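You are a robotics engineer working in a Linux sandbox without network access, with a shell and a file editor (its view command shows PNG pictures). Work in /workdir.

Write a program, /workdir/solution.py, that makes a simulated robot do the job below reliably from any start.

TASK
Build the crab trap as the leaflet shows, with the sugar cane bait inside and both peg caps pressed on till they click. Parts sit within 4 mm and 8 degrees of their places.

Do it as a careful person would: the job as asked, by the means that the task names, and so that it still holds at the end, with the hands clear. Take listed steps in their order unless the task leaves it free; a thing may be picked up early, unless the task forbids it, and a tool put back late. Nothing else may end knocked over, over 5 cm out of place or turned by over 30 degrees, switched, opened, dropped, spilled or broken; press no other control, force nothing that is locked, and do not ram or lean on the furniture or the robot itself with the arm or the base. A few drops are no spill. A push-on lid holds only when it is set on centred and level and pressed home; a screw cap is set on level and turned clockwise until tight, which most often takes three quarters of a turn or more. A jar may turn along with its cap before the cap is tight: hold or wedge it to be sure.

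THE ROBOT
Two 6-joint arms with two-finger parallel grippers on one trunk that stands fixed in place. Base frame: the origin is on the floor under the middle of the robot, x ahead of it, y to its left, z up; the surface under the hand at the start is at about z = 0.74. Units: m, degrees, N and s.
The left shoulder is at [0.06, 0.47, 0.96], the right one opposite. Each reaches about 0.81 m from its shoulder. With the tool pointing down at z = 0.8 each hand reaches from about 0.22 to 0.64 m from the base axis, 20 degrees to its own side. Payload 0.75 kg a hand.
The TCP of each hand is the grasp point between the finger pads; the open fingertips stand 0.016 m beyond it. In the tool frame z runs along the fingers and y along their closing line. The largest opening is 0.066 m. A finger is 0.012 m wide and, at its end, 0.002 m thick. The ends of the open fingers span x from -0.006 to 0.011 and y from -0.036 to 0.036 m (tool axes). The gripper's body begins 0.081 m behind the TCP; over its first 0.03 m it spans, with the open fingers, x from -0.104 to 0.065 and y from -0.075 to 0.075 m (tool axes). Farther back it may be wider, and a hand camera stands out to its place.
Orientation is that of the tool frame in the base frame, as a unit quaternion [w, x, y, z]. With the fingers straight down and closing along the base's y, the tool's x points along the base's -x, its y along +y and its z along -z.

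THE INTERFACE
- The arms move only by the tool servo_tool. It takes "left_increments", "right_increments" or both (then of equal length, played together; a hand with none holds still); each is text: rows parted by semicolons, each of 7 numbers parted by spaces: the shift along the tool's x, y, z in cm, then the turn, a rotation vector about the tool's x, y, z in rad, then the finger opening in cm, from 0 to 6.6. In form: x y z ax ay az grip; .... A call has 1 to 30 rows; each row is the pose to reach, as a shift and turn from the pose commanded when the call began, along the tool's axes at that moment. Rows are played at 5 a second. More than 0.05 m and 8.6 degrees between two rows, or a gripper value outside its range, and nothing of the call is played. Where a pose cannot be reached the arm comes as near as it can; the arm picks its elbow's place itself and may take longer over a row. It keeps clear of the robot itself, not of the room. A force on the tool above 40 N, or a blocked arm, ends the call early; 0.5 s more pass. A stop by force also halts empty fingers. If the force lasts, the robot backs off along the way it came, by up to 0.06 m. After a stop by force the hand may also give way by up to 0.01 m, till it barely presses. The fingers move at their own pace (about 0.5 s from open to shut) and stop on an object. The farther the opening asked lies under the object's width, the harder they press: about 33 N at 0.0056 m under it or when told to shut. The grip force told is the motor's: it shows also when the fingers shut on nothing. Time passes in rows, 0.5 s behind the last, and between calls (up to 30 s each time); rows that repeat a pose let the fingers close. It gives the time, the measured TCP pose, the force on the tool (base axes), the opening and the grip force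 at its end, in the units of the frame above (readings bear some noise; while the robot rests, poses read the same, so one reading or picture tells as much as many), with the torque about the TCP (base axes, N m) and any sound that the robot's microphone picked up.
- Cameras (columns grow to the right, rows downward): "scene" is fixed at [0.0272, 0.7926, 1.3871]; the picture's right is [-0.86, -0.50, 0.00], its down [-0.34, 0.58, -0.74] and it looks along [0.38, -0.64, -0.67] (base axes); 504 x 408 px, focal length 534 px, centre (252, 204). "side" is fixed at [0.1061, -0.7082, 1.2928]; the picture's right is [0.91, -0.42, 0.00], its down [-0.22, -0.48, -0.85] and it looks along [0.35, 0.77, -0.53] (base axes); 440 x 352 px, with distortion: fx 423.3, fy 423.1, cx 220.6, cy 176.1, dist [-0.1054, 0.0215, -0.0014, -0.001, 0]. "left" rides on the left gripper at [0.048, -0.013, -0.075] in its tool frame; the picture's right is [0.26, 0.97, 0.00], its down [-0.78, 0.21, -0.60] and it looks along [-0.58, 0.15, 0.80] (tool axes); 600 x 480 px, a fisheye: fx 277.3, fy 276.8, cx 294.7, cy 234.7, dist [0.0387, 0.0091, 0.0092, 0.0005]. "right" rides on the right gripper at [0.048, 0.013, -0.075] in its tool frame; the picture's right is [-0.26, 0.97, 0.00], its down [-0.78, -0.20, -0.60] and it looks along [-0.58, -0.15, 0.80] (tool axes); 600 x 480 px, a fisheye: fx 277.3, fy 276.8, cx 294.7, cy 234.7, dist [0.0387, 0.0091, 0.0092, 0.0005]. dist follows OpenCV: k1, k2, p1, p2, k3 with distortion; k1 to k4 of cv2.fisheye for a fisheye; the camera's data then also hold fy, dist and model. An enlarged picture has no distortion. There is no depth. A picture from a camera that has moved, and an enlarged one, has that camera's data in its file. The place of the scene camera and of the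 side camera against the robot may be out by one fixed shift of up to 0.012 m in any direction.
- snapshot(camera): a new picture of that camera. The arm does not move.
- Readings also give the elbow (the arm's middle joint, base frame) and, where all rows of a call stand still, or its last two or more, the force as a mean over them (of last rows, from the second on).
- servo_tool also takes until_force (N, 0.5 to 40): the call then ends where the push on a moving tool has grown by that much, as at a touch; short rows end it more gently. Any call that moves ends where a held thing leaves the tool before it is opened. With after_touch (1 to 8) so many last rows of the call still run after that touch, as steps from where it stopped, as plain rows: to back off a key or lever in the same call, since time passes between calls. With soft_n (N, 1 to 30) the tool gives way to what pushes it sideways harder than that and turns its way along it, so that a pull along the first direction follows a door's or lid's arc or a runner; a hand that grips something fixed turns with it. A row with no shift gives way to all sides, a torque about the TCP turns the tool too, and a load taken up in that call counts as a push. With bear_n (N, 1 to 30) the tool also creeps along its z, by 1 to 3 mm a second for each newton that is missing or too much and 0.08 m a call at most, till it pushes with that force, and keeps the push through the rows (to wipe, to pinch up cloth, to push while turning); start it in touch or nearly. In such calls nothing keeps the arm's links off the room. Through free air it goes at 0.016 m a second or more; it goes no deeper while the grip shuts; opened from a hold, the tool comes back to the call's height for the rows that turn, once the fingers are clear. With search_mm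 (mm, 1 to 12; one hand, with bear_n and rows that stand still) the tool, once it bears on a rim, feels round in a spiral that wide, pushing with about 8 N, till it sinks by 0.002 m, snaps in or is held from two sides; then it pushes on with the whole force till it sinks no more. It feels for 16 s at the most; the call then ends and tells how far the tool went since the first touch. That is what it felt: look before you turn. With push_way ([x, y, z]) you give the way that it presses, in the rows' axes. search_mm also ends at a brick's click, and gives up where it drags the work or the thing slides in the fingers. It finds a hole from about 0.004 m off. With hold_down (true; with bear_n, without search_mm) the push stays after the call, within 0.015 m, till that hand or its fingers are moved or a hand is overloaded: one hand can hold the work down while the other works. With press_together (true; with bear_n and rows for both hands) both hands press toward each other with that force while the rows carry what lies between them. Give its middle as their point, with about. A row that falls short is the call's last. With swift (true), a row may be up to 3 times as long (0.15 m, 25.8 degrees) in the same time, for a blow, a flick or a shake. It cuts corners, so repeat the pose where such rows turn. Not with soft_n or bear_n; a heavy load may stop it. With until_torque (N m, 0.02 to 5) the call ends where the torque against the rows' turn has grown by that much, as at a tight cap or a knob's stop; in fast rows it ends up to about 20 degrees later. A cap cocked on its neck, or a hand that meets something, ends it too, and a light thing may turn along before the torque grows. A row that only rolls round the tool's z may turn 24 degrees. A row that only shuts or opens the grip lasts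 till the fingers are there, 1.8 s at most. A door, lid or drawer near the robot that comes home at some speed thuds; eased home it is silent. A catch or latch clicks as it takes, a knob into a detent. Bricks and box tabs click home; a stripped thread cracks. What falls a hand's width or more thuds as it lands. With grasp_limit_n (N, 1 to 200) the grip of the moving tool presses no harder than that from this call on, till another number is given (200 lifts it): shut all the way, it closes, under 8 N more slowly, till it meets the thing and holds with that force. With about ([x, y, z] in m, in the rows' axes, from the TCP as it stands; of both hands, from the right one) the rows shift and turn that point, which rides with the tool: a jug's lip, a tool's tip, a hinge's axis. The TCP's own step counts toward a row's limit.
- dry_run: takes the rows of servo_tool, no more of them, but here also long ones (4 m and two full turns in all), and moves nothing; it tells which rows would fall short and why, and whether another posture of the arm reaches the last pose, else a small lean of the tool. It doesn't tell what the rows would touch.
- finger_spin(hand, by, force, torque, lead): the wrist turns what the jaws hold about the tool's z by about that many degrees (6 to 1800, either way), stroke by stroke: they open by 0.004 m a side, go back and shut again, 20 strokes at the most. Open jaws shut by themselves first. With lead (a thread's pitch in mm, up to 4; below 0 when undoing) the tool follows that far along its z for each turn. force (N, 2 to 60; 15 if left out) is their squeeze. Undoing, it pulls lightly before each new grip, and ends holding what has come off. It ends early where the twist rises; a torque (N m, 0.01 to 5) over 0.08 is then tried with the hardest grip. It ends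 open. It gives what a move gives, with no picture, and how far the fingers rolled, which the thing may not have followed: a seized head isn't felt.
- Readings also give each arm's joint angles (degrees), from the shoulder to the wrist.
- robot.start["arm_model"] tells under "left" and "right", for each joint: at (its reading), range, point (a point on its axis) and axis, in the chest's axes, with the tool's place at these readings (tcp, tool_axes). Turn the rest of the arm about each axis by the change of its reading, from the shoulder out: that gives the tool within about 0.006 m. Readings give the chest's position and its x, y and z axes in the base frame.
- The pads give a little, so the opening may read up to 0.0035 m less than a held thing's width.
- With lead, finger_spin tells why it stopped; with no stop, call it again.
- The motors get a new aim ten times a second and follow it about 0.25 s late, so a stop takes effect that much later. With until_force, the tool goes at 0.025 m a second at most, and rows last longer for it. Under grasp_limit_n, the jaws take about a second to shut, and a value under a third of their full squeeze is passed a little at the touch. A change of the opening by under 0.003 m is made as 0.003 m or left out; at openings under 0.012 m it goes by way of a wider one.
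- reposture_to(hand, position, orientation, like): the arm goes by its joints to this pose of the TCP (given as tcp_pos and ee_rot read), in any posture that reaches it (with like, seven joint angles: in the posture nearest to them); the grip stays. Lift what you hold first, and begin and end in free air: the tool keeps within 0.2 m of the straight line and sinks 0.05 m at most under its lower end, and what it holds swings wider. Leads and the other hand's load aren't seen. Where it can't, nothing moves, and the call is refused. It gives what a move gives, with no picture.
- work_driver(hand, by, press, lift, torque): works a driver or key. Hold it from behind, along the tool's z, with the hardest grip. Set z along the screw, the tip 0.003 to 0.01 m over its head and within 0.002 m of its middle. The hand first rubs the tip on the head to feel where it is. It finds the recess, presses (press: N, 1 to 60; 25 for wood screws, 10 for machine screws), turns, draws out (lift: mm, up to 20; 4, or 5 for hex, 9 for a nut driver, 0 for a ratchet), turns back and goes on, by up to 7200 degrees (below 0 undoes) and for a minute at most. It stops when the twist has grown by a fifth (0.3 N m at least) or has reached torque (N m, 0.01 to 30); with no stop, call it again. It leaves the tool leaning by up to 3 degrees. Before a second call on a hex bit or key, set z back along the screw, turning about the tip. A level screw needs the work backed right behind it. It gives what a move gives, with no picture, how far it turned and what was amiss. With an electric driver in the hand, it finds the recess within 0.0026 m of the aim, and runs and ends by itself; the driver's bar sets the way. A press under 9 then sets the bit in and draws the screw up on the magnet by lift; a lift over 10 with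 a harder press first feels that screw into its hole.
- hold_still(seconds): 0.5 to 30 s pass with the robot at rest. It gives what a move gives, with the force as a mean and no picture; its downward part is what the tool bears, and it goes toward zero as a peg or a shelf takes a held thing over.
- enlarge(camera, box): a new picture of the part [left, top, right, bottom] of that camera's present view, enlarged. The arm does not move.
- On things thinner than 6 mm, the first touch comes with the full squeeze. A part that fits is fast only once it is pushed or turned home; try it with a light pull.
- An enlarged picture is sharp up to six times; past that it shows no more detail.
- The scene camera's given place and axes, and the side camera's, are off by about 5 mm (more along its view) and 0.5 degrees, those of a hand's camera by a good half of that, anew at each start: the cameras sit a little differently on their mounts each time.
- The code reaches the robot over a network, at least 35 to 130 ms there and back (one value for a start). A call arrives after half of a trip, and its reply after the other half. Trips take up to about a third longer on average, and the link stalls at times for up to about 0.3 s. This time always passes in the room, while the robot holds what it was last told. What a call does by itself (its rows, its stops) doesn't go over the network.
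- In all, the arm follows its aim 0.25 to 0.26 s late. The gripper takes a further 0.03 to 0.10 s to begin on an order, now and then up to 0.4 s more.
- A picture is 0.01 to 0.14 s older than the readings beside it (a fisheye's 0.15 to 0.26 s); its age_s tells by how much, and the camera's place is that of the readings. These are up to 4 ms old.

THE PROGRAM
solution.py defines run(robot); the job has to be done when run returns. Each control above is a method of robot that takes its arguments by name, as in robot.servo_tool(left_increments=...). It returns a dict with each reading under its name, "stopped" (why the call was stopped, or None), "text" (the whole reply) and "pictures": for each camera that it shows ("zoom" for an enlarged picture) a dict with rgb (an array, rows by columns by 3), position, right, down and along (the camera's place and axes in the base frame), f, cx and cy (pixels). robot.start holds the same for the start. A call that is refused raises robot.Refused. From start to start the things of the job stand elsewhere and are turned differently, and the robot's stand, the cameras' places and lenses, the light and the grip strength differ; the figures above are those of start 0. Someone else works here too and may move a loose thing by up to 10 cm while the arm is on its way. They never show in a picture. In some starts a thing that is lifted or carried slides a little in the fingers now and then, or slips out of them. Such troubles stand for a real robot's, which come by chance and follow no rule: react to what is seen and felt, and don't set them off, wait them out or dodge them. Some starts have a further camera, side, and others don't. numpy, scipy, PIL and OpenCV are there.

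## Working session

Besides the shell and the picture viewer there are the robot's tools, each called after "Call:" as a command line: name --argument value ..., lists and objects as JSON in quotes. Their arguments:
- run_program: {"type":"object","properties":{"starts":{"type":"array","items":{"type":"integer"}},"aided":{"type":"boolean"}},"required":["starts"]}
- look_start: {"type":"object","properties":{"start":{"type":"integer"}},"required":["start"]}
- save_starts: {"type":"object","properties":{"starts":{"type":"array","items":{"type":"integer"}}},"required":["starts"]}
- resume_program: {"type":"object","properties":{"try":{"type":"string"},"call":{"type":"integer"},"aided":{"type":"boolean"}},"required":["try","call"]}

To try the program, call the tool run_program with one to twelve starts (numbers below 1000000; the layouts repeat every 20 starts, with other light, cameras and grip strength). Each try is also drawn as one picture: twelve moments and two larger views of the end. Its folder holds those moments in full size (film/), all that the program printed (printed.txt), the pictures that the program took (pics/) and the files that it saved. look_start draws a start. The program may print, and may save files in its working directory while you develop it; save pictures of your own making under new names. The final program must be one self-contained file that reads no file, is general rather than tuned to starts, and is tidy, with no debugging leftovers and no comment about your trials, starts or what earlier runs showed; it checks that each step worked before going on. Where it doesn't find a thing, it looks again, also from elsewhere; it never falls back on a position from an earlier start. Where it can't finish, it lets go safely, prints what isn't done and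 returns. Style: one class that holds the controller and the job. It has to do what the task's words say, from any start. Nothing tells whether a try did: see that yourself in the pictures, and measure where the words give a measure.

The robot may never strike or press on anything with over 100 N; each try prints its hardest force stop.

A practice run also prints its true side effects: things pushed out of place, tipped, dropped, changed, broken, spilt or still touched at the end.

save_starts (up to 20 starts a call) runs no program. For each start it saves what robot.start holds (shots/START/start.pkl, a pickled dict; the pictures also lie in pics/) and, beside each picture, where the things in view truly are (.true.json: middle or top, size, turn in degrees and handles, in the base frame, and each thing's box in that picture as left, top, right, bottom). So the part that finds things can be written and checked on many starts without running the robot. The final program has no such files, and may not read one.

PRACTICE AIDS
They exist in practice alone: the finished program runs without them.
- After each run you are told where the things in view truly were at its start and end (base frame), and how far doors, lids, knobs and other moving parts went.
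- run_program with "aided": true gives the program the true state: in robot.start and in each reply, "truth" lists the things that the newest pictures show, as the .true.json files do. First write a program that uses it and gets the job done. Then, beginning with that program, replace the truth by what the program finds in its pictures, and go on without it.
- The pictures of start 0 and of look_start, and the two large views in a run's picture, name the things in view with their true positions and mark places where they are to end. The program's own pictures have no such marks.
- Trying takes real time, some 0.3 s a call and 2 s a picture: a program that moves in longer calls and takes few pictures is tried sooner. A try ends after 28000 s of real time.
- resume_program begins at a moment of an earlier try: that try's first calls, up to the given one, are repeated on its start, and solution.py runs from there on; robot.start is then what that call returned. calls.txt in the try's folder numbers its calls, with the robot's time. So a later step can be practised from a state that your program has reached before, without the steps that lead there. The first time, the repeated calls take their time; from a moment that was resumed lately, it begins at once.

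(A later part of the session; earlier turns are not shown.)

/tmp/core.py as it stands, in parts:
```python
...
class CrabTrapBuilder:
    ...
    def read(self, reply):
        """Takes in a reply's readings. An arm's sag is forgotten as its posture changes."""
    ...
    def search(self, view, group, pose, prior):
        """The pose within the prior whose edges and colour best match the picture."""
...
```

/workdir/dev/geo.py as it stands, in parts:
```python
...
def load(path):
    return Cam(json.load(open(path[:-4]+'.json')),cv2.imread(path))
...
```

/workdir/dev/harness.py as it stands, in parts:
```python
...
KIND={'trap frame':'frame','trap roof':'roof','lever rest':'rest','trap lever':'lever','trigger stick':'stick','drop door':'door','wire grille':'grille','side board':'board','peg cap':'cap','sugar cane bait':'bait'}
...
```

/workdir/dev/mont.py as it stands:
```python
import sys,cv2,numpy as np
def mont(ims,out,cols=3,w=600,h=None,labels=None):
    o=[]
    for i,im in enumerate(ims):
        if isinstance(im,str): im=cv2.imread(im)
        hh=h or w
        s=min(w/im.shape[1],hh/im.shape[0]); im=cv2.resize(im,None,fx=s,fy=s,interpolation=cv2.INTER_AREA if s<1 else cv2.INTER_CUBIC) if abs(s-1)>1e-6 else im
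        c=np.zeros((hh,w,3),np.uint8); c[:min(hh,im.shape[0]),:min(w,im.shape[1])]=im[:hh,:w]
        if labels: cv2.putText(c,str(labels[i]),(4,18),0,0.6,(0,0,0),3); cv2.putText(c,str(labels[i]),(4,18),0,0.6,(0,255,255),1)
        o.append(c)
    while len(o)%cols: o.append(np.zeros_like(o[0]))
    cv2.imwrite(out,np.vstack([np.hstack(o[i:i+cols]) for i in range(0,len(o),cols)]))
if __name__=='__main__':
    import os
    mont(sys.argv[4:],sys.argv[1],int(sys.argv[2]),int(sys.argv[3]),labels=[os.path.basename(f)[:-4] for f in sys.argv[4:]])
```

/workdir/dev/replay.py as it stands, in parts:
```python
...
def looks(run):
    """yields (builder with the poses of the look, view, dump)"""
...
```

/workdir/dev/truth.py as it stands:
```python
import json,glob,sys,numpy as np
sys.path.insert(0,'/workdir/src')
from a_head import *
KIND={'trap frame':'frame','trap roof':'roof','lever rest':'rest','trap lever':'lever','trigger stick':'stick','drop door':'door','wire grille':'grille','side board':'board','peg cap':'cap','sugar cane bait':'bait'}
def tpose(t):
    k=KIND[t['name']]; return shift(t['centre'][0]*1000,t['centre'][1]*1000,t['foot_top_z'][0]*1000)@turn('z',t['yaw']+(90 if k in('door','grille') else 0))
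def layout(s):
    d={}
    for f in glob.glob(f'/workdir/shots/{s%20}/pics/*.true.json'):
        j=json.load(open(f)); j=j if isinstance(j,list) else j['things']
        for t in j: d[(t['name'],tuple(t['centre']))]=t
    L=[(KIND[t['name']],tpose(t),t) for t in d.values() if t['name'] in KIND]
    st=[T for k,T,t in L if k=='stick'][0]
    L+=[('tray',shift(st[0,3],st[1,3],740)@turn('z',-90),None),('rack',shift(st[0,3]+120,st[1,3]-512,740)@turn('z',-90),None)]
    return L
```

View /tmp/a.png

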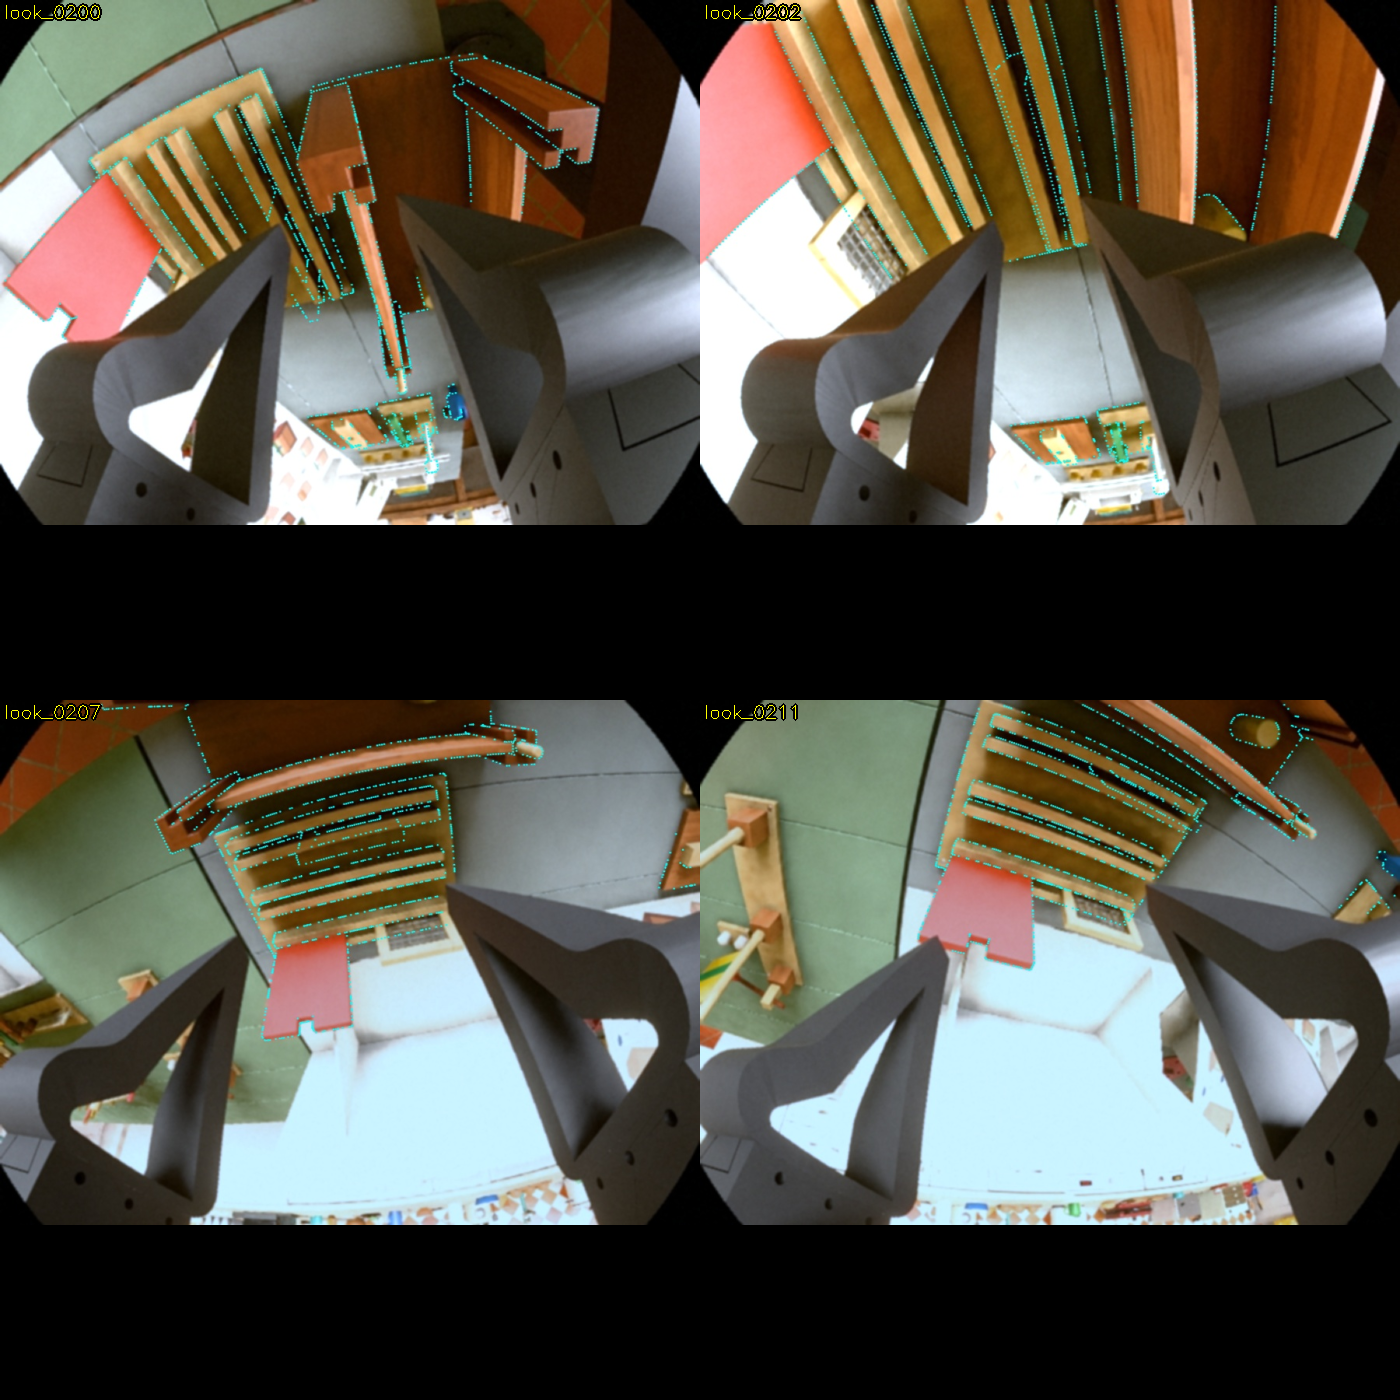

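```bash
cd /workdir; grep -n "grille" runs/048_start248/printed.txt | cut -c1-210 | head -60; cat dev/harness.py | head -150
```

```text
3:[5] SURVEY missing ['board', 'board', 'door', 'grille', 'cap']
7:[7] SURVEY missing ['door', 'grille', 'cap']
9:[10] LOOK r <door 0.90/71 0.90/71> <grille 0.84/76 0.84/76> 
14:[13] FOUND frame [-10 2 0] 0 tilt 0/0 | roof [-11 0 0] -0 tilt 0/0 | lever [-10 0 0] 0 tilt 0/0 | stick [-9 1 -1] 0 tilt 0/0 | bait [-10 2 0] 0 tilt 0/0 | board [-9 3 0] -0 tilt 0/0 | board [-10 4 -1] -0 til
115:[141] LOOK r trap 296 0.74/0.5/0 frame 166 0.70/0.5/1 board 89 0.77/0.5/1 grille 22 0.76/0.1/0!! | slid [-1 -0.6 -0.2] err [0.4 0 -0.8]
147:[183] REVIEW grille [-130.6 -42.1 0 0 0 0] 0.79
148:[183] LOOK r trap 642 0.75/0.8/1 frame 522 0.74/0.8/5 grille 141 0.59/0.1/5!! <grille 0.79/109 0.72/131> 
149:[186] LOOK r trap 608 0.76/0.8/1 frame 480 0.76/0.8/4 grille 166 0.40/0.9/3!! <grille 0.64/130> 
151:[188] LOOK r trap 607 0.76/0.8/0 frame 480 0.76/0.8/1 grille 144 0.46/0.9/0!! <grille 0.73/106> 
153:[190] LOOK r trap 624 0.75/0.8/1 frame 497 0.73/0.8/3 grille 101 0.43/1.0/1!! 
155:[192] LOOK r trap 625 0.75/0.8/0 frame 500 0.74/0.8/1 grille 62 0.32/0.9/2!! 
157:[194] LOOK r trap 624 0.75/0.8/1 frame 498 0.73/0.8/2 grille 29 0.16/0.6/0!! 
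159:[196] LOOK r trap 629 0.75/0.8/0 frame 504 0.73/0.8/0 grille 25 0.24/0.5/0!! 
161:[200] LOOK r trap 638 0.77/0.9/0 frame 478 0.75/0.9/1 grille 74 0.41/0.6/0!! <grille 0.68/143> 
162:[200] WAY grille right 1 grip [-2 0 73] [-0.09 0 -1]
163:[202] LOOK r trap 257 0.81/1.0/2 frame 58 0.82/1.0/0 stick 20 0.43/1.0/0!! grille 104 0.44/0.2/14!! (w 93 0.43/3) 
164:[202] TROUBLE the grille is not where it was
165:[207] LOOK r trap 384 0.73/0.7/2 frame 240 0.67/0.8/3 grille 94 0.45/0.7/13!! (w 96 0.47/10) <grille 0.69/79 0.68/79> 
166:[209] LOOK r <grille 0.68/79> trap 518 0.67/0.8/2 frame 319 0.68/0.8/2 grille 86 0.36/0.9/1!! (w 66 0.42/14) <grille 0.74/91 0.71/65> 
167:[211] REVIEW grille [-13.4 9.9 0.1 0 0 0] 0.82
168:[211] LOOK r <grille 0.74/91 0.69/83> trap 304 0.74/0.5/3 frame 172 0.69/0.5/3 grille 77 0.57/0.5/8 (w 77 0.59/5) <grille 0.82/96 0.81/96> 
169:[211] WAY grille right 2 grip [2 0 73] [0.09 0 -1]
170:[213] LOOK r trap 400 0.79/0.8/2 frame 135 0.78/0.8/1 grille 104 0.45/0.2/7!! (w 151 0.52/2) 
171:[213] TROUBLE the grille is not where it was
172:[218] LOOK r trap 424 0.73/0.7/1 frame 277 0.69/0.7/2 grille 94 0.44/0.7/12!! (w 84 0.43/37) <grille 0.67/70 0.66/78> 
173:[220] LOOK r <grille 0.68/77 0.65/79> trap 561 0.68/0.9/3 frame 345 0.71/0.9/3 grille 86 0.35/0.8/0!! (w 65 0.40/15) <grille 0.76/80 0.69/91> 
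174:[222] LOOK r <grille 0.76/80 0.73/81> trap 178 0.78/0.5/2 frame 124 0.77/0.5/3 grille 99 0.59/0.6/10 (w 78 0.56/1) <grille 0.60/95> 
175:[222] WAY grille right 3 grip [-2 0 73] [-0.09 0 -1]
176:[224] LOOK r trap 278 0.80/1.0/2 frame 65 0.78/1.0/1 grille 109 0.48/0.4/9!! (w 99 0.41/3) <grille 0.70/136 0.69/154> 
177:[224] TROUBLE the grille is not where it was
178:[229] LOOK r trap 431 0.72/0.8/1 frame 279 0.67/0.8/3 grille 92 0.46/0.7/19!! (w 95 0.48/11) <grille 0.68/76 0.65/78> 
179:[231] LOOK r <grille 0.67/78 0.63/71> trap 558 0.68/0.8/2 frame 338 0.73/0.9/3 board 115 0.44/0.8/0!! grille 85 0.34/0.9/3!! (w 65 0.42/19) <grille 0.72/73 0.72/88> 
180:[233] LOOK r <grille 0.72/90 0.72/82> trap 100 0.77/0.7/1 frame 83 0.77/0.7/2 grille 78 0.60/0.5/21 (w 73 0.52/5) <grille 0.64/96 0.62/97> 
181:[233] WAY grille right 4 grip [2 0 73] [0.09 0 -1]
182:[235] LOOK r trap 424 0.78/0.9/1 frame 167 0.75/0.9/1 grille 151 0.49/0.5/11!! (w 152 0.50/3) <grille 0.73/97 0.70/151> 
183:[235] TROUBLE the grille is not where it was
184:[240] LOOK r trap 432 0.74/0.8/1 frame 280 0.69/0.8/2 grille 96 0.47/0.7/9!! (w 96 0.47/9) 
185:[242] LOOK r <grille 0.67/71 0.67/74> trap 548 0.68/0.9/3 frame 331 0.72/0.9/4 board 116 0.50/0.8/0!! grille 87 0.34/0.8/3!! (w 65 0.46/10) <grille 0.69/84 0.69/93> 
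186:[244] LOOK r <grille 0.74/82 0.72/91> trap 321 0.77/0.8/1 frame 195 0.74/0.8/4 grille 76 0.56/0.6/2 (w 76 0.58/1) <grille 0.73/95 0.72/95> 
187:[244] WAY grille right 5 grip [-5 0 72] [0.26 0 -0.97]
188:[246] LOOK r trap 244 0.81/1.0/2 frame 58 0.79/1.0/0 grille 141 0.52/0.5/4 (w 144 0.57/5) 
189:[248] LOOK r trap 174 0.81/1.0/0 frame 51 0.81/1.0/1 grille 168 0.42/0.6/3!! (w 172 0.49/6) 
190:[248] TROUBLE the grille is not where it was
191:[253] LOOK r trap 431 0.74/0.7/1 frame 281 0.70/0.7/1 grille 96 0.38/0.7/3!! (w 97 0.45/6) <grille 0.69/71 0.66/77> 
192:[255] LOOK r <grille 0.68/78 0.66/80> trap 551 0.67/0.8/2 frame 333 0.72/0.8/3 board 115 0.44/0.8/0!! grille 89 0.28/0.8/2!! (w 65 0.44/11) <grille 0.71/89 0.70/91> 
193:[257] LOOK r <grille 0.72/82 0.67/91> trap 280 0.75/0.8/1 frame 187 0.73/0.8/1 grille 99 0.36/0.6/2!! (w 97 0.59/12) 
194:[257] WAY grille right 6 grip [1 0 74] [-0.42 0 -0.91]
195:[259] LOOK r trap 331 0.77/1.0/2 frame 128 0.73/1.0/1 grille 120 0.49/0.4/9!! (w 133 0.44/25) 
196:[259] TROUBLE the grille is not where it was
197:[264] LOOK r trap 421 0.73/0.7/1 frame 274 0.69/0.7/1 grille 93 0.48/0.7/20!! (w 95 0.49/12) <grille 0.68/78 0.67/79> 
198:[266] LOOK r <grille 0.68/78 0.67/79> trap 550 0.68/0.8/2 frame 339 0.71/0.8/2 grille 86 0.36/0.8/3!! (w 65 0.39/18) <grille 0.75/83 0.70/93> 
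199:[268] LOOK r <grille 0.70/83 0.69/92> trap 210 0.77/0.4/2 frame 144 0.75/0.4/2 grille 75 0.56/0.5/1 (w 98 0.58/7) <grille 0.60/97 0.60/95> 
200:[268] WAY grille right 6 grip [5 0 72] [-0.26 0 -0.97]
201:[270] REVIEW grille [124.3 32.9 0 0 0 0] 0.81
202:[270] LOOK r trap 507 0.75/0.8/1 frame 262 0.71/0.8/1 grille 145 0.50/0.5/5!! (w 145 0.49/1) <grille 0.81/148 0.78/92> 
203:[270] TROUBLE the grille stands otherwise than it seemed
204:[272] WAY grille right 7 grip [19 -1 72] [-0.17 0.14 -0.98]
206:[276] LOOK r trap 90 0.66/1.0/9 frame 56 0.58/1.0/9 rack 694 0.79/0.9/62!! grille 90 0.67/0.9/1 (w 90 0.69/1) 
208:[292] LOOK l trap 536 0.71/0.8/4 frame 393 0.72/0.8/2 grille 124 0.73/0.9/8 | slid [0.5 -1.1 -0.5] err [0.4 -0.9 -0.7]
209:[293] LOOK r trap 527 0.76/0.8/3 frame 225 0.70/0.8/2 roof 30 0.47/1.0/0!! grille 101 0.76/0.8/4 | slid [1.3 -1.3 -0.5] err [0.2 -1.2 -1]


# ======== development harness ========
import pickle, time, traceback
np.set_printoptions(suppress=True, linewidth=200, precision=2)
KIND={'trap frame':'frame','trap roof':'roof','lever rest':'rest','trap lever':'lever','trigger stick':'stick','drop door':'door','wire grille':'grille','side board':'board','peg cap':'cap','sugar cane bait':'bait'}
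DEG=np.array([1,1,1,57.3,57.3,57.3])
def tpose(t):
    k=KIND[t['name']]; return shift(t['centre'][0]*1000,t['centre'][1]*1000,t['foot_top_z'][0]*1000)@turn('z',t['yaw']+(90 if k in('door','grille') else 0))
def V(a,n=1): return '['+' '.join('%g'%(round(float(x),n)+0.) for x in np.ravel(a))+']'
class Spy:
    def __init__(s,r): s.r=r; s.start=r.start; s.n=0; s.Refused=r.Refused; s.log=[]; s.truth=r.start.get('truth'); s.seen={}; s.keep()
    def keep(s):
        for u in s.truth or []: s.seen[u['name'],tuple(np.round(u['centre'],2))]=u
    def __getattr__(s,name):
        def call(**kw):
            s.n+=1; out=getattr(s.r,name)(**kw)
            s.log.append((name,kw,{k:({c:{a:b for a,b in p.items() if a!='rgb'} for c,p in v.items()} if k=='pictures' else v) for k,v in out.items()}))
            if 'truth' in out and name=='snapshot': s.truth=out['truth']; s.keep()
            if out.get('heard') or out.get('stopped'): print('[%d] !'%s.n,name,out.get('heard') or '',out.get('stopped') or '',flush=True)
            return out
        return call
class Dev(CrabTrapBuilder):
    out=[]; verbose=False; dumps=[]
    def say(s,*a): print('[%d]'%s.robot.n,*a,flush=True)
    def true_of(s,t):
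        c=apply(s.where(t),t.shape.middle); L=[u for u in s.robot.truth or [] if KIND.get(u['name'])==t.kind]
        if L: u=min(L,key=lambda u:length(np.array(u['centre'])*1000-c)); return np.array(u['centre'])*1000-c,u
    def note(s,tag,*a):
        if tag in('fit','wider'):
            v,g,f=a; t=g[0]; name=('trap' if len(g)>1 else t.kind)
            if f and tag=='wider': s.out.append('(w %d %.2f/%.0f)'%(f.count,f.edges,f.surprise))
            elif f and (t.kind in('frame','fingers') or t in (v.arm.held,s.other(v.arm).held) or not s.convincing(f) or f.edges<.68 and t in s.sought): s.out.append('%s %d %.2f/%.1f/%.0f%s'%(name,f.count,f.edges,f.colour,f.surprise,'' if s.convincing(f) else '!!'))
            if f: s.fits.append((s.robot.n,tag,name,t is v.arm.held,f.count,f.edges,f.colour,f.surprise))
        elif tag=='look':
            v=a[0]; extra=''
            if v.arm.held or s.other(v.arm).held:
                t=v.arm.held or s.other(v.arm).held; extra='| slid '+V(difference(shift(*-PAD)@t.pose@inverse(s.hold0)@shift(*PAD),shift())[[0,2,4]]*(1,1,57.3))
                e=s.true_of(t); fe=s.true_of(s.all('frame')[0])
                if e and fe: extra+=' err '+V(s.all('frame')[0].pose[:3,:3].T@(e[0]-fe[0]))
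            s.say('LOOK',v.arm.hand[0],' '.join(s.out),extra); s.out.clear()
            im=cv2.resize(np.clip(v.image*1.2,0,255).astype(np.uint8)[:450,:,::-1],None,fx=1.5,fy=1.5,interpolation=cv2.INTER_CUBIC)
            for t in s.things:
                for u in project(v,apply(inverse(s.where(v.arm.camera)),s.outline(v,[t],s.where(t))[0])): cv2.circle(im,tuple((((u+.5)*1.5-.5)*16).astype(int)),10,(0,255,0) if t is v.arm.held else (255,255,0),-1,cv2.LINE_AA,4)
            cv2.imwrite('look_%04d.jpg'%s.robot.n,im)
            s.dumps.append(dict(n=s.robot.n,hand=v.arm.hand,cam=s.where(v.arm.camera),tool=s.where(v.arm.tool),width=v.arm.width,things=[(t.kind,s.where(t),t is v.arm.held) for t in s.things],truth=s.robot.truth))
        elif tag=='travel':
            if a[2]>10: s.freeze('travel',goal=s.lastgoal,hand=a[0].hand)
            if a[2]>4: s.say('  travel',a[0].hand,'try',a[1],'lack %.1f'%a[2],V(a[3]))
        elif tag=='spot':
            v,t,fits=a; s.out.append('<%s %s>'%(t.kind,' '.join('%.2f/%d%s'%(f.merit,f.count,'L'*int(f.pose[2,2]<.5)) for f in fits[:2]))) if fits else None
        elif tag=='survey':
            s.note('look',a[0]); s.say('SURVEY missing',s.missing())
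            if not s.missing(): s.report()
        elif tag=='dragged':
            arm,goal,hold,first=a; fr=s.all('frame')[0]; e=s.true_of(fr)
            s.say('  dragged',V(fr.pose[:2,3],0),'%.0f'%heading(fr.pose),'astray %.0f'%s.astray(fr.pose,goal),'twist %.1f'%heading(hold@inverse(first)),V(hold[:2,3]-first[:2,3]),'F',V(s.reply[arm.hand+'_force'],0))
        elif tag=='way':
            w=a[0]; s.say('WAY',w.thing.kind,w.arm.hand,'%.0f'%w.cost,'grip',V(w.grip[:3,3],0),V(w.grip[:3,2],2))
        elif tag=='trouble': s.say('TROUBLE',a[0]); s.freeze('trouble')
        elif tag=='rub':
            w,g,h,sw=a; s.say('  rub %.1f'%h,V(sw),'at',V(s.offset(w,g)-(0,0,g.rim)),'F',V(s.reply[w.arm.hand+'_force'],0))
        elif tag=='off':
            w=a[0]; s.say('  off',V(difference(inverse(s.where(w.base))@s.where(w.thing),w.seat)*DEG))
        elif tag=='placed':
            w=a[0]; e=s.true_of(w.thing); fe=s.true_of(s.all('frame')[0])
            s.say('PLACED',w.thing.kind,a[1],V(difference(w.thing.pose,w.seat)*DEG),'err '+V(e[0]-fe[0]) if e and fe else '','%.0fs'%s.reply['time'])
        elif tag=='press':
            w,f,b,dq=a; s.say('  press',f,'bend',V(b),'moved',V(dq),'F',V(s.reply[w.arm.hand+'_force'],0),V(s.offset(w,GATES['cap'][0])))
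        elif tag=='final':
            s.say('FINAL',*['%s%s'%(p.kind,V(difference(p.pose,p.seat)*DEG)) for p in a[0] if abs(difference(p.pose,p.seat)*DEG).max()>2])
        elif tag=='took': s.say('took',V(a[0]*DEG))
        else: s.say(tag.upper(),*[V(x) if isinstance(x,np.ndarray) else '%.2f'%x if isinstance(x,float) else x for x in a])
    def free_way(s,arm,goal,balls):
        s.lastgoal=goal; return super().free_way(arm,goal,balls)
    def freeze(s,tag,**kw):
        import sys,types
        m=sys.modules.setdefault('core',types.ModuleType('core')); m.Node=Node; Node.__module__='core'
        pickle.dump(({k:v for k,v in vars(s).items() if k not in('robot','reply','faults')},kw),open('%s_%04d.pkl'%(tag,s.robot.n),'wb'))
    def prepare(s,steps):
        s.freeze('step',steps=list(steps)); return super().prepare(steps)
    fits=[]; sought=()
    def study(s,v,sought=(),afresh=()):
        s.sought=sought; return super().study(v,sought,afresh)
    def report(s):
        out=[]
        for t in s.things:
            c=apply(s.where(t),t.shape.middle); L=[u for u in s.robot.seen.values() if KIND.get(u['name'])==t.kind]
            if L:
                u=min(L,key=lambda u:length(np.array(u['centre'])*1000-c)); e=np.array(u['centre'])*1000-c
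                dy=0 if t.kind in ROUND else (heading(tpose(u))-heading(t.pose)+180)%360-180
                if t.kind in PLATES+('rest',): dy=(dy+90)%180-90
                if length(e)>9 or abs(dy)>6 or (u['tilt']>45)!=(t.pose[2,2]<.5): out.append('%s %s %.0f tilt %d/%.0f'%(t.kind,V(e,0),dy,u['tilt'],np.degrees(np.arccos(t.pose[2,2]))))
        s.say('FOUND',' | '.join(out) or 'all near truth')
    def attach(s,t,parent,pose,*a):
        if parent is not None and any(parent is m.tool for m in s.arms): s.hold0=pose.copy()
        super().attach(t,parent,pose,*a)
    def from_truth(s):
        st=s.robot.start
        for t in st['truth']:
            if t['name'] in KIND: s.doubt(s.new_thing(KIND[t['name']],tpose(t)),(3,3,.05,.02,.02,2))
        p=s.all('stick')[0].pose[:2,3]
        for k,d in(('tray',(0,0)),('rack',(120,-512))): s.doubt(s.new_thing(k,shift(*(p+d),740)@turn('z',-90)),(3,3,.05,.02,.02,1))
        for a in s.arms:
            v=s.view(a,st['pictures'][a.hand]); s.calibrate_mount(v); s.study(v)
def run(robot):
    pickle.dump({k:v for k,v in robot.start.items() if k!='pictures'},open('start.pkl','wb')); b=Dev(Spy(robot)); t0=time.process_time()
    try: main(b)
    except Exception: traceback.print_exc(file=__import__('sys').stdout)
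    print('CPU %.0f'%(time.process_time()-t0))
    pickle.dump(b.robot.log,open('calls.pkl','wb')); pickle.dump(b.dumps,open('looks.pkl','wb')); pickle.dump(b.fits,open('fits.pkl','wb')); print('\n'*2500)
```

```bash
cd /workdir; python3 - <<'E'
import glob,re
for f in sorted(glob.glob('runs/0[2-4]*/printed.txt')):
    t=open(f).read()
    m=re.search(r'\[(\d+)\] (WAY|ROUTE|ASIDE)',t); first=int(m[1]) if m else 0
    for m in re.finditer(r'\[(\d+)\] REVIEW (\w+) \[(.*?)\] ([\d.]+)',t):
        v=[float(x) for x in m[3].split()]
        if (v[0]**2+v[1]**2)**.5>15 and m[2] in('grille','board','door'): print(f[5:17],m[1],'survey' if int(m[1])<first else '',m[2],v[:2],m[4])
E
grep -n "def paint_map" -A32 src/b_geom.py; ls runs/048_start248/pics | head -5;  ls runs/048_start248/pics | wc -l
```

```text
024_start64/ 145  board [5.2, 23.8] 0.99
024_start69/ 23  grille [16.8, 4.9] 0.84
028_start82/ 15  board [4.6, 55.8] 0.84
028_start82/ 92  board [1.5, -54.6] 1.00
028_start95/ 248  door [-1.6, 89.9] 0.89
028_start95/ 255  door [0.2, -62.7] 0.91
028_start98/ 236  door [-2.8, 117.9] 0.90
028_start98/ 324  door [2.0, -118.1] 0.95
032_start126 47  board [0.0, -68.4] 0.97
037_start166 79  board [-0.7, -68.7] 0.88
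038_start158 27 survey board [-0.7, 32.6] 0.79
048_start248 183  grille [-130.6, -42.1] 0.79
048_start248 211  grille [-13.4, 9.9] 0.82
048_start248 270  grille [124.3, 32.9] 0.81
239:def paint_map(view):
240-    """How well each pixel has each of the colours, from 0 to 1.
241-
242-    The cane's cut end takes on the tint of any shade, and is told as a small bright spot.
243-    """
244-    hue, saturation, value = cv2.split(cv2.cvtColor(view.image / 255, cv2.COLOR_RGB2HSV))
245-    hue, saturation = np.where(hue > 300, hue - 360, hue), saturation * value / (value + 0.16)
246-    margins = np.dstack([
247-        np.minimum.reduce([(hue - low) / 6, (high - hue) / 6, (saturation - pale) / 0.1,
248-                           (rich - saturation) / 0.1, (value / dark - 1) * 2])
249-        for low, high, pale, rich, dark in PAINTS.values()])
250-    ground = 0.01 + np.maximum(*(cv2.morphologyEx(value, cv2.MORPH_OPEN, np.ones(line, np.uint8))
251-                                 for line in ((1, 49), (49, 1))))
252-    cut_end = np.minimum.reduce([(hue - 33) / 6, (170 - hue) / 6, (value / ground - 1.15) / 0.2])
253-    cane = margins[..., list(PAINTS).index("cane")]
254-    np.maximum(cane, np.minimum(cut_end, 0.3), out=cane)
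255-    return np.where(view.clear[..., None], np.clip(margins + 0.5, 0, 1), 0.3)
256-
257-
000_left.json
000_left.png
000_right.json
000_right.png
000_scene.json
460
```

```bash
cd /workdir; python3 - <<'E'
import sys; sys.path.insert(0,'dev')
from load import *
for run,n,kind in (('032_start126',47,'board'),('037_start166',79,'board'),('028_start98',236,'door'),('028_start95',248,'door'),('028_start82',92,'board'),('024_start64',145,'board')):
    try: L=pickle.load(open(f'runs/{run}/looks.pkl','rb'))
    except Exception as e: print(run,e); continue
    i=[k for k,d in enumerate(L) if d['n']==n][0]
    for d in (L[0],L[i-1],L[i]):
        print(run,d['n'],'believed',[P[:2,3].round() for k,P,h in d['things'] if k==kind],'true',[np.array(u['centre'][:2])*1000 for u in d['truth'] or [] if KIND.get(u['name'])==kind])
E
ls runs/048_start248/pics | grep -i "^18[0-9]"; python3 dev/mont.py /tmp/a.png 2 700 runs/048_start248/look_0183.jpg runs/048_start248/look_0270.jpg
```

```text
032_start126 5 believed [] true [array([ 438., -135.]), array([ 500., -135.])]
032_start126 44 believed [array([435., -65.]), array([ 497., -134.])] true [array([ 438., -135.]), array([ 500., -135.])]
032_start126 47 believed [array([ 435., -134.]), array([ 497., -134.])] true [array([ 438., -135.]), array([ 500., -135.])]
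037_start166 5 believed [] true [array([ 438., -135.]), array([ 500., -135.])]
037_start166 77 believed [array([436., -65.]), array([ 497., -134.])] true [array([ 438., -135.]), array([ 500., -135.])]
037_start166 79 believed [array([ 435., -135.]), array([ 497., -134.])] true [array([ 438., -135.]), array([ 500., -135.])]
028_start98 5 believed [] true [array([ 562., -243.])]
028_start98 233 believed [array([ 571., -243.])] true [array([ 562., -243.])]
028_start98 236 believed [array([ 569., -125.])] true [array([ 562., -243.])]
028_start95 5 believed [] true [array([ 612., -193.])]
028_start95 245 believed [array([ 611., -198.])] true [array([ 612., -193.])]
028_start95 248 believed [array([ 611., -133.])] true [array([ 612., -193.])]
028_start82 5 believed [] true [array([ 488., -235.]), array([ 550., -235.])]
028_start82 90 believed [array([ 491., -179.]), array([ 554., -234.])] true [array([ 488., -235.]), array([ 550., -235.])]
028_start82 92 believed [array([ 493., -233.]), array([ 554., -234.])] true [array([ 488., -235.]), array([ 550., -235.])]
024_start64 5 believed [] true [array([ 338., -185.]), array([ 400., -185.])]
024_start64 143 believed [array([ 409., -185.]), array([ 342., -209.])] true [array([ 338., -185.]), array([ 400., -185.])]
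024_start64 145 believed [array([ 409., -185.]), array([ 347., -187.])] true [array([ 338., -185.]), array([ 400., -185.])]
181_left.json
181_left.png
182_right.json
182_right.png
```

View /tmp/a.png

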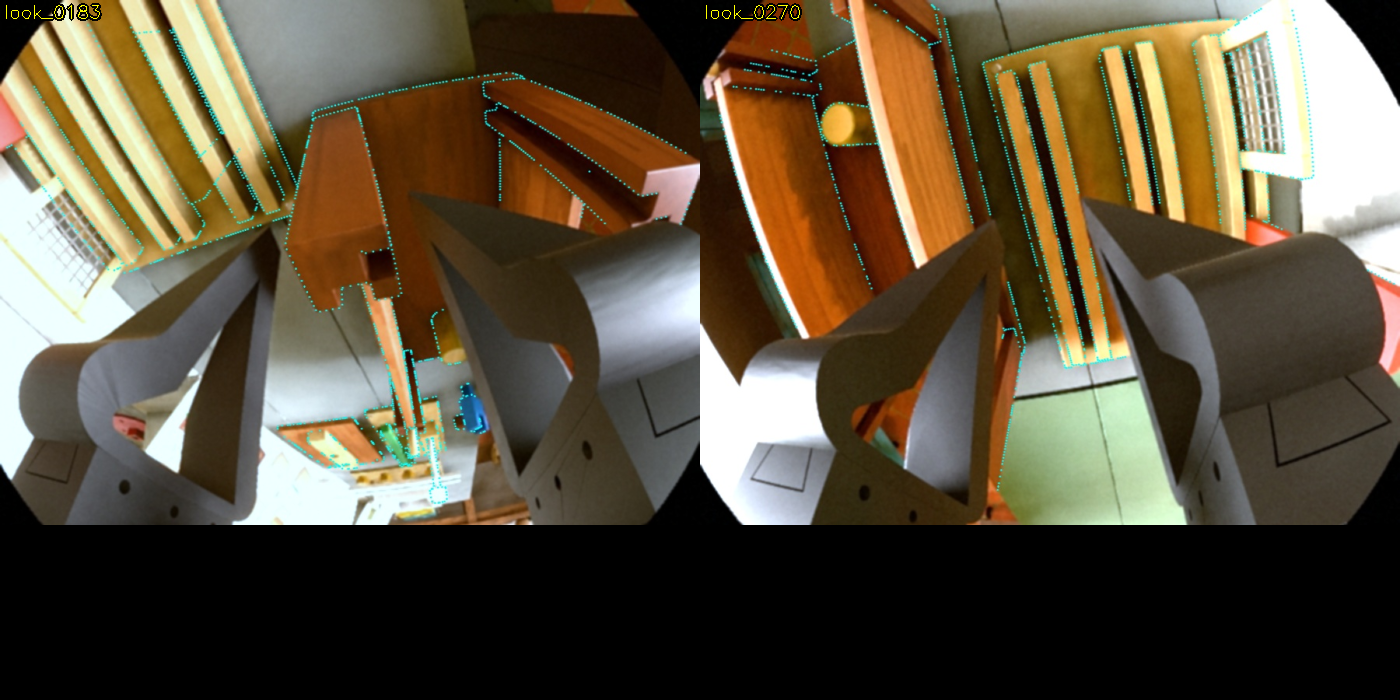

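```bash
cd /workdir; cp /tmp/final_039.py solution.py; ls -t dev | head -40; grep -l "looks.pkl" dev/*.py; head -c 600 runs/048_start248/calls.txt; sed -n '200,240p' src/b_geom.py
```

```text
mkres.py
t_lean.py
load.py
harness.py
t_survey.py
t_rival.py
t_spot.py
m11.py
t_crease.py
t_replay.py
t_hole.py
calls.py
errs.py
final.py
again.py
sum.py
t_base.py
m10.py
L.sh
s.sh
t_plan.py
ed.py
t_bait.py
m9.py
t_body.py
m8.py
smoke.py
m7.py
t_plan.sh
t_wb.py
t_find.sh
t_find.py
t_near.py
t_crop.py
survey.py
t_paint.py
m6.py
t_bevel.py
replay.py
t_hit.py
dev/harness.py
dev/mkres.py
dev/replay.py
dev/t_hit.py
dev/t_hole.py
dev/t_rival.py
dev/t_spot.py
1 1.2 s reposture_to
2 4.4 s servo_tool
3 5.2 s reposture_to
4 7.2 s servo_tool
5 7.3 s snapshot
6 14.8 s servo_tool
7 14.9 s snapshot
8 20.3 s servo_tool
9 24.1 s servo_tool
10 24.2 s snapshot
11 29.1 s servo_tool
12 31.1 s servo_tool
13 31.2 s snapshot
14 36.3 s servo_tool
15 36.4 s snapshot
16 39.8 s servo_tool
17 39.8 s snapshot
18 42.8 s servo_tool
19 42.9 s snapshot
20 44.6 s servo_tool
21 46.6 s servo_tool
22 49.6 s servo_tool
23 54.9 s servo_tool
24 55.0 s snapshot
25 55.3 s snapshot
26 57.1 s servo_tool
27 57.2 s snapshot
28 57.5 s snapshot
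29 59.1 s servo_tool
30 59.9 s servo_tool
31    along = normals[:, None, ::-1] * (1, -1)
    profile = np.mean([cv2.remap(view.image, (across + k * along).astype(np.float32), None,
                                 cv2.INTER_LINEAR, borderMode=cv2.BORDER_REPLICATE)
                       for k in range(-2, 3)], axis=0)
    slope = length(profile[:, 4:] - profile[:, :-4])
    before, here, after = slope[:, :-2], slope[:, 1:-1], slope[:, 2:]
    peak = (here >= before) & (here > after)
    bend = np.minimum(before - 2 * here + after, -1e-6)
    place = steps[3:-3] + peak * 0.25 * (before - after) / bend
    faint = 7 + 0.1 * profile[:, 3:-3].mean(2)
    support = peak * here ** 2 / (here ** 2 + faint ** 2) * np.exp(-0.5 * (place / width) ** 2)
    total = support.sum(1)
    return (support * place).sum(1) / (total + 1e-9), total / (total + 0.2)


def bins_of(normals):
    """The layers of the edge map for edges with these normals."""
    return np.round(np.arctan2(normals[..., 1], normals[..., 0]) / np.pi * 8).astype(int) % 8


def edge_map(view, blur):
    """Edge strength above its surroundings, blurred, for each of eight directions."""
    if not view.edges:
        gx, gy = (cv2.Sobel(view.image, cv2.CV_32F, *order) / 4 for order in ((1, 0), (0, 1)))
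        xx, xy, yy = (gx * gx).sum(2), (gx * gy).sum(2), (gy * gy).sum(2)
        faint = 10 + 0.12 * view.image.mean(2)
        layers = []
        for angle in np.arange(8) * np.pi / 8:
            cos, sin = float(np.cos(angle)), float(np.sin(angle))
            square = np.maximum(cos * cos * xx + 2 * cos * sin * xy + sin * sin * yy, 0)
            layers.append((square / (xx + yy + 1e-3)) ** 4 * square / (square + faint ** 2))
        view.edges[0] = np.dstack(layers) * view.clear[..., None]
    if blur not in view.edges:
        near = cv2.GaussianBlur(view.edges[0], (0, 0), blur)
        around = cv2.blur(near, (round(8 * blur) + 9,) * 2)
        view.edges[blur] = (near - around) * view.clear[..., None]
    return view.edges[blur]


def paint_map(view):
    """How well each pixel has each of the colours, from 0 to 1.
```

```bash
cd /workdir; cat dev/t_spot.py; cat dev/t_rival.py; cat dev/t_survey.py | head -60
```

```text
"""t_spot.py TAG : spots every kind in every recorded survey view, with the things before it in KIT known."""
import os; os.environ['OMP_NUM_THREADS']=os.environ['OPENBLAS_NUM_THREADS']='1'
from again import *
from multiprocessing import Pool
cv2.setNumThreads(1)
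def runs():
    out={}
    for d in sorted(glob.glob('/workdir/runs/0[2-9]*_start*')):
        r=d.split('/')[-1]
        if r>='024' and r!='037_start150' and glob.glob(d+'/step_*.pkl') and os.path.exists(d+'/start.pkl') and not r.startswith(('029','030')): out[r.split('start')[1]]=r
    return list(out.values())+['031_start113','032_start113']
def one(run):
    d='/workdir/runs/'+run; res=[]
    try:
        t=Tape(run)
        if run.endswith('113'):
            b=CrabTrapBuilder(t)
            D={x['n']:x for x in pickle.load(open('/workdir/runs/031_start113/looks.pkl','rb'))}
            for k,T,_ in D[51]['things']:
                if k not in PLATES: b.doubt(b.new_thing(k,T),(2,2,.05,.02,.02,1))
            last=200
        else:
            f=sorted(glob.glob(d+'/step_*.pkl'))[0]; b,_=thaw(f); last=int(f[-8:-4]); b.shapes={k:build_shape(**s) for k,s in SHAPES.items()}
        full=list(b.things)
        for x in full: x.shape=b.shapes[x.kind]
        C0=b.covariance.copy()
        for n in [n for n in sorted(t.shot) if n<=last][:(12 if run.endswith('113') else 6)]:
            b.covariance=C0.copy(); v=view_at(b,run,n)
            for a in b.arms: b.covariance[a.slot,a.slot]+=np.diag(np.radians((.3,.3,.3,.5,.5,.5))**2)
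            for i,kind in enumerate(KIT):
                if KIT[:i].count(kind) or kind not in KINDS or not any(x.kind==kind for x in full): continue
                b.things=[x for x in full if KIT.index(x.kind)<i]; b.inspected=[]; b.hints={}; b.random=np.random.default_rng(0)
                shape=b.shapes['stocked rack' if kind=='rack' else kind]; got=[]
                b.note=lambda tag,*a: got.append(a[2][0]) if tag=='spot' else None
                ok=b.spot(v,Node(kind=kind,shape=shape))
                right=stance=False; merit=count=0
                if got:
                    g=got[0]; merit,count=g.merit,g.count
                    x=min((x for x in full if x.kind==kind),key=lambda x:length(apply(g.place,shape.middle)-apply(x.pose,shape.middle)))
                    right=length(apply(g.place,shape.middle)-apply(x.pose,shape.middle))<28
                    stance=bool(lies(g.place))==bool(lies(x.pose))
                res.append((run,n,kind,bool(ok),bool(right),stance,merit,count))
    except Exception as e:
        import traceback; print(run,traceback.format_exc()[-300:])
    return res
KINDS=sys.argv[2].split(',') if len(sys.argv)>2 else KIT
if __name__=='__main__':
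    t0=time.time(); R=runs()
    with Pool(2) as p: res=sum(p.map(one,R,1),[])
    pickle.dump(res,open('/tmp/spot_%s.pkl'%sys.argv[1],'wb'))
    print(len(R),'runs %.0fs'%(time.time()-t0))
    for k in dict.fromkeys(KINDS):
        r=[x for x in res if x[2]==k]
        never=[run for run in R if any(x[0]==run for x in r) and not any(x[0]==run and x[3] and x[4] for x in r)]
        print('%-7s hits %3d (stance wrong %d) near-miss %3d false %2d'%(k,sum(x[3] and x[4] for x in r),sum(x[3] and x[4] and not x[5] for x in r),sum(x[4] and not x[3] for x in r),sum(x[3] and not x[4] for x in r)),
              '113:',sum(x[3] and x[4] for x in r if x[0].endswith('113')),'never',[n[-6:] for n in never],'F',[(x[0][-5:],x[1],round(x[6],2)) for x in r if x[3] and not x[4]][:6])
import os; os.environ['OMP_NUM_THREADS']=os.environ['OPENBLAS_NUM_THREADS']='1'
from again import *
from multiprocessing import Pool
cv2.setNumThreads(1)
def runs():
    out={}
    for d in sorted(glob.glob('/workdir/runs/0[2-9]*_start*')):
        r=d.split('/')[-1]
        if r>='024' and os.path.exists(d+'/looks.pkl') and glob.glob(d+'/step_*.pkl') and os.path.exists(d+'/start.pkl') and not r.startswith(('029','030')): out[r.split('start')[1]]=r
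    return list(out.values())
def one(run):
    d='/workdir/runs/'+run; res=[]
    try:
        t=Tape(run); b=CrabTrapBuilder(t)
        last=int(sorted(glob.glob(d+'/step_*.pkl'))[0][-8:-4])
        D=[x for x in pickle.load(open(d+'/looks.pkl','rb')) if x['n']<=last][-1]
        for k,T,_ in D['things']:
            if k in('tray','frame'): b.doubt(b.new_thing(k,T),(4,4,.05,.02,.02,1))
        true={k:apply(T,b.shapes[k].middle) for k,T,_ in D['things']}
        for n in [n for n in sorted(t.shot) if n<=last][:5]:
            v=view_at(b,run,n); row=[]
            for kind in ('roof','rack'):
                b.inspected=[]; b.hints={}
                shape=b.shapes['stocked rack' if kind=='rack' else kind]; got=[]
                b.note=lambda tag,*a: got.append(a[2][0]) if tag=='spot' else None
                ok=b.spot(v,Node(kind=kind,shape=shape))
                if got:
                    g=got[0]; m=apply(g.place,shape.middle); at=min(('roof','rack'),key=lambda k:length((true[k]-m)[:2]))
                    if length((true[at]-m)[:2])>70: at='else'
                    row.append((kind,bool(ok),at,round(g.merit,2),g.count,round(g.edges,2),round(g.colour,2)))
            res.append((run,n,row))
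    except Exception as e:
        import traceback; print(run,traceback.format_exc()[-300:])
    return res
if __name__=='__main__':
    t0=time.time(); R=runs()
    with Pool(2) as p: res=sum(p.map(one,R,1),[])
    pickle.dump(res,open('/tmp/rival.pkl','wb')); print(len(R),'%.0fs'%(time.time()-t0))
    for run,n,row in res:
        if any(k!=at and m>.68 for k,ok,at,m,*_ in row): print(run,n,row)
    for k in('roof','rack'):
        m=[x[3] for _,_,row in res for x in row if x[0]==k and x[2]==k]; print(k,len(m),np.percentile(m,[5,25,50,75]))
"""t_survey.py [RUN FROM TO] : feeds recorded survey views to the survey, open loop."""
import os; os.environ['OMP_NUM_THREADS']=os.environ['OPENBLAS_NUM_THREADS']='1'
from again import *
from multiprocessing import Pool
cv2.setNumThreads(1)
def one(job,verbose=False):
    run,first,last=job; d='/workdir/runs/'+run; t=Tape(run); b=CrabTrapBuilder(t)
    if last is None: last=int(sorted(glob.glob(d+'/step_*.pkl'))[0][-8:-4])
    shots=[n for n in sorted(t.shot) if first<=n<=last]; log=[]
    def views():
        for n in shots: log.append(n); yield view_at(b,run,n)
    it=views(); b.tour=lambda *a,**k: it; b.seek=lambda th: None
    begin=b.begin
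    def again(): log.append('BEGIN'); begin()
    b.begin=again
    if verbose: b.note=lambda tag,*a: print(log[-1],a[0].arm.hand,b.jumps,[m.offsets.round(1) for m in b.arms],' '.join('%s%s'%(x.kind,x.pose[:2,3].round(0)) for x in b.things)) if tag=='survey' else None
    T={}
    for x in [t.start.get('truth') or []]+[c[2].get('truth') or [] for c in t.C[:last]]:
        for u in x:
            if u['name'] in KIND: T[u['name'],tuple(np.round(u['centre'],2))]=u
    class Stop(Exception): pass
    def stop(): 
        if next(it,None) is None and len(log)>=len(shots): raise Stop()
    b.begin=lambda: (_ for _ in ()).throw(Stop()) if log[-1]==shots[-1] else again()
    try: b.survey()
    except Stop: pass
    err={}
    for x in b.things:
        c=apply(x.pose,x.shape.middle); L=[np.array(u['centre'])*1000-c for u in T.values() if KIND[u['name']]==x.kind]
        if L: err[x.kind]=min(L,key=length)
    mean=np.median(list(err.values()),0) if err else 0
    return run,[x for x in log if x=='BEGIN'],'%d/%d'%(len(log),len(shots)),b.missing(),np.round(mean),{k:np.round(e-mean).tolist() for k,e in err.items() if length(e-mean)>14}
if __name__=='__main__':
    if len(sys.argv)>1: print(*one((sys.argv[1],int(sys.argv[2]),int(sys.argv[3])),True))
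    else:
        out={}
        for d in sorted(glob.glob('/workdir/runs/0[3-9]*_start*')):
            r=d.split('/')[-1]
            if r>='031' and glob.glob(d+'/step_*.pkl') and os.path.exists(d+'/start.pkl'): out[r.split('start')[1]]=r
        with Pool(2) as p:
            for r in p.imap(one,[(r,0,None) for r in out.values()]): print(*r,flush=True)
```

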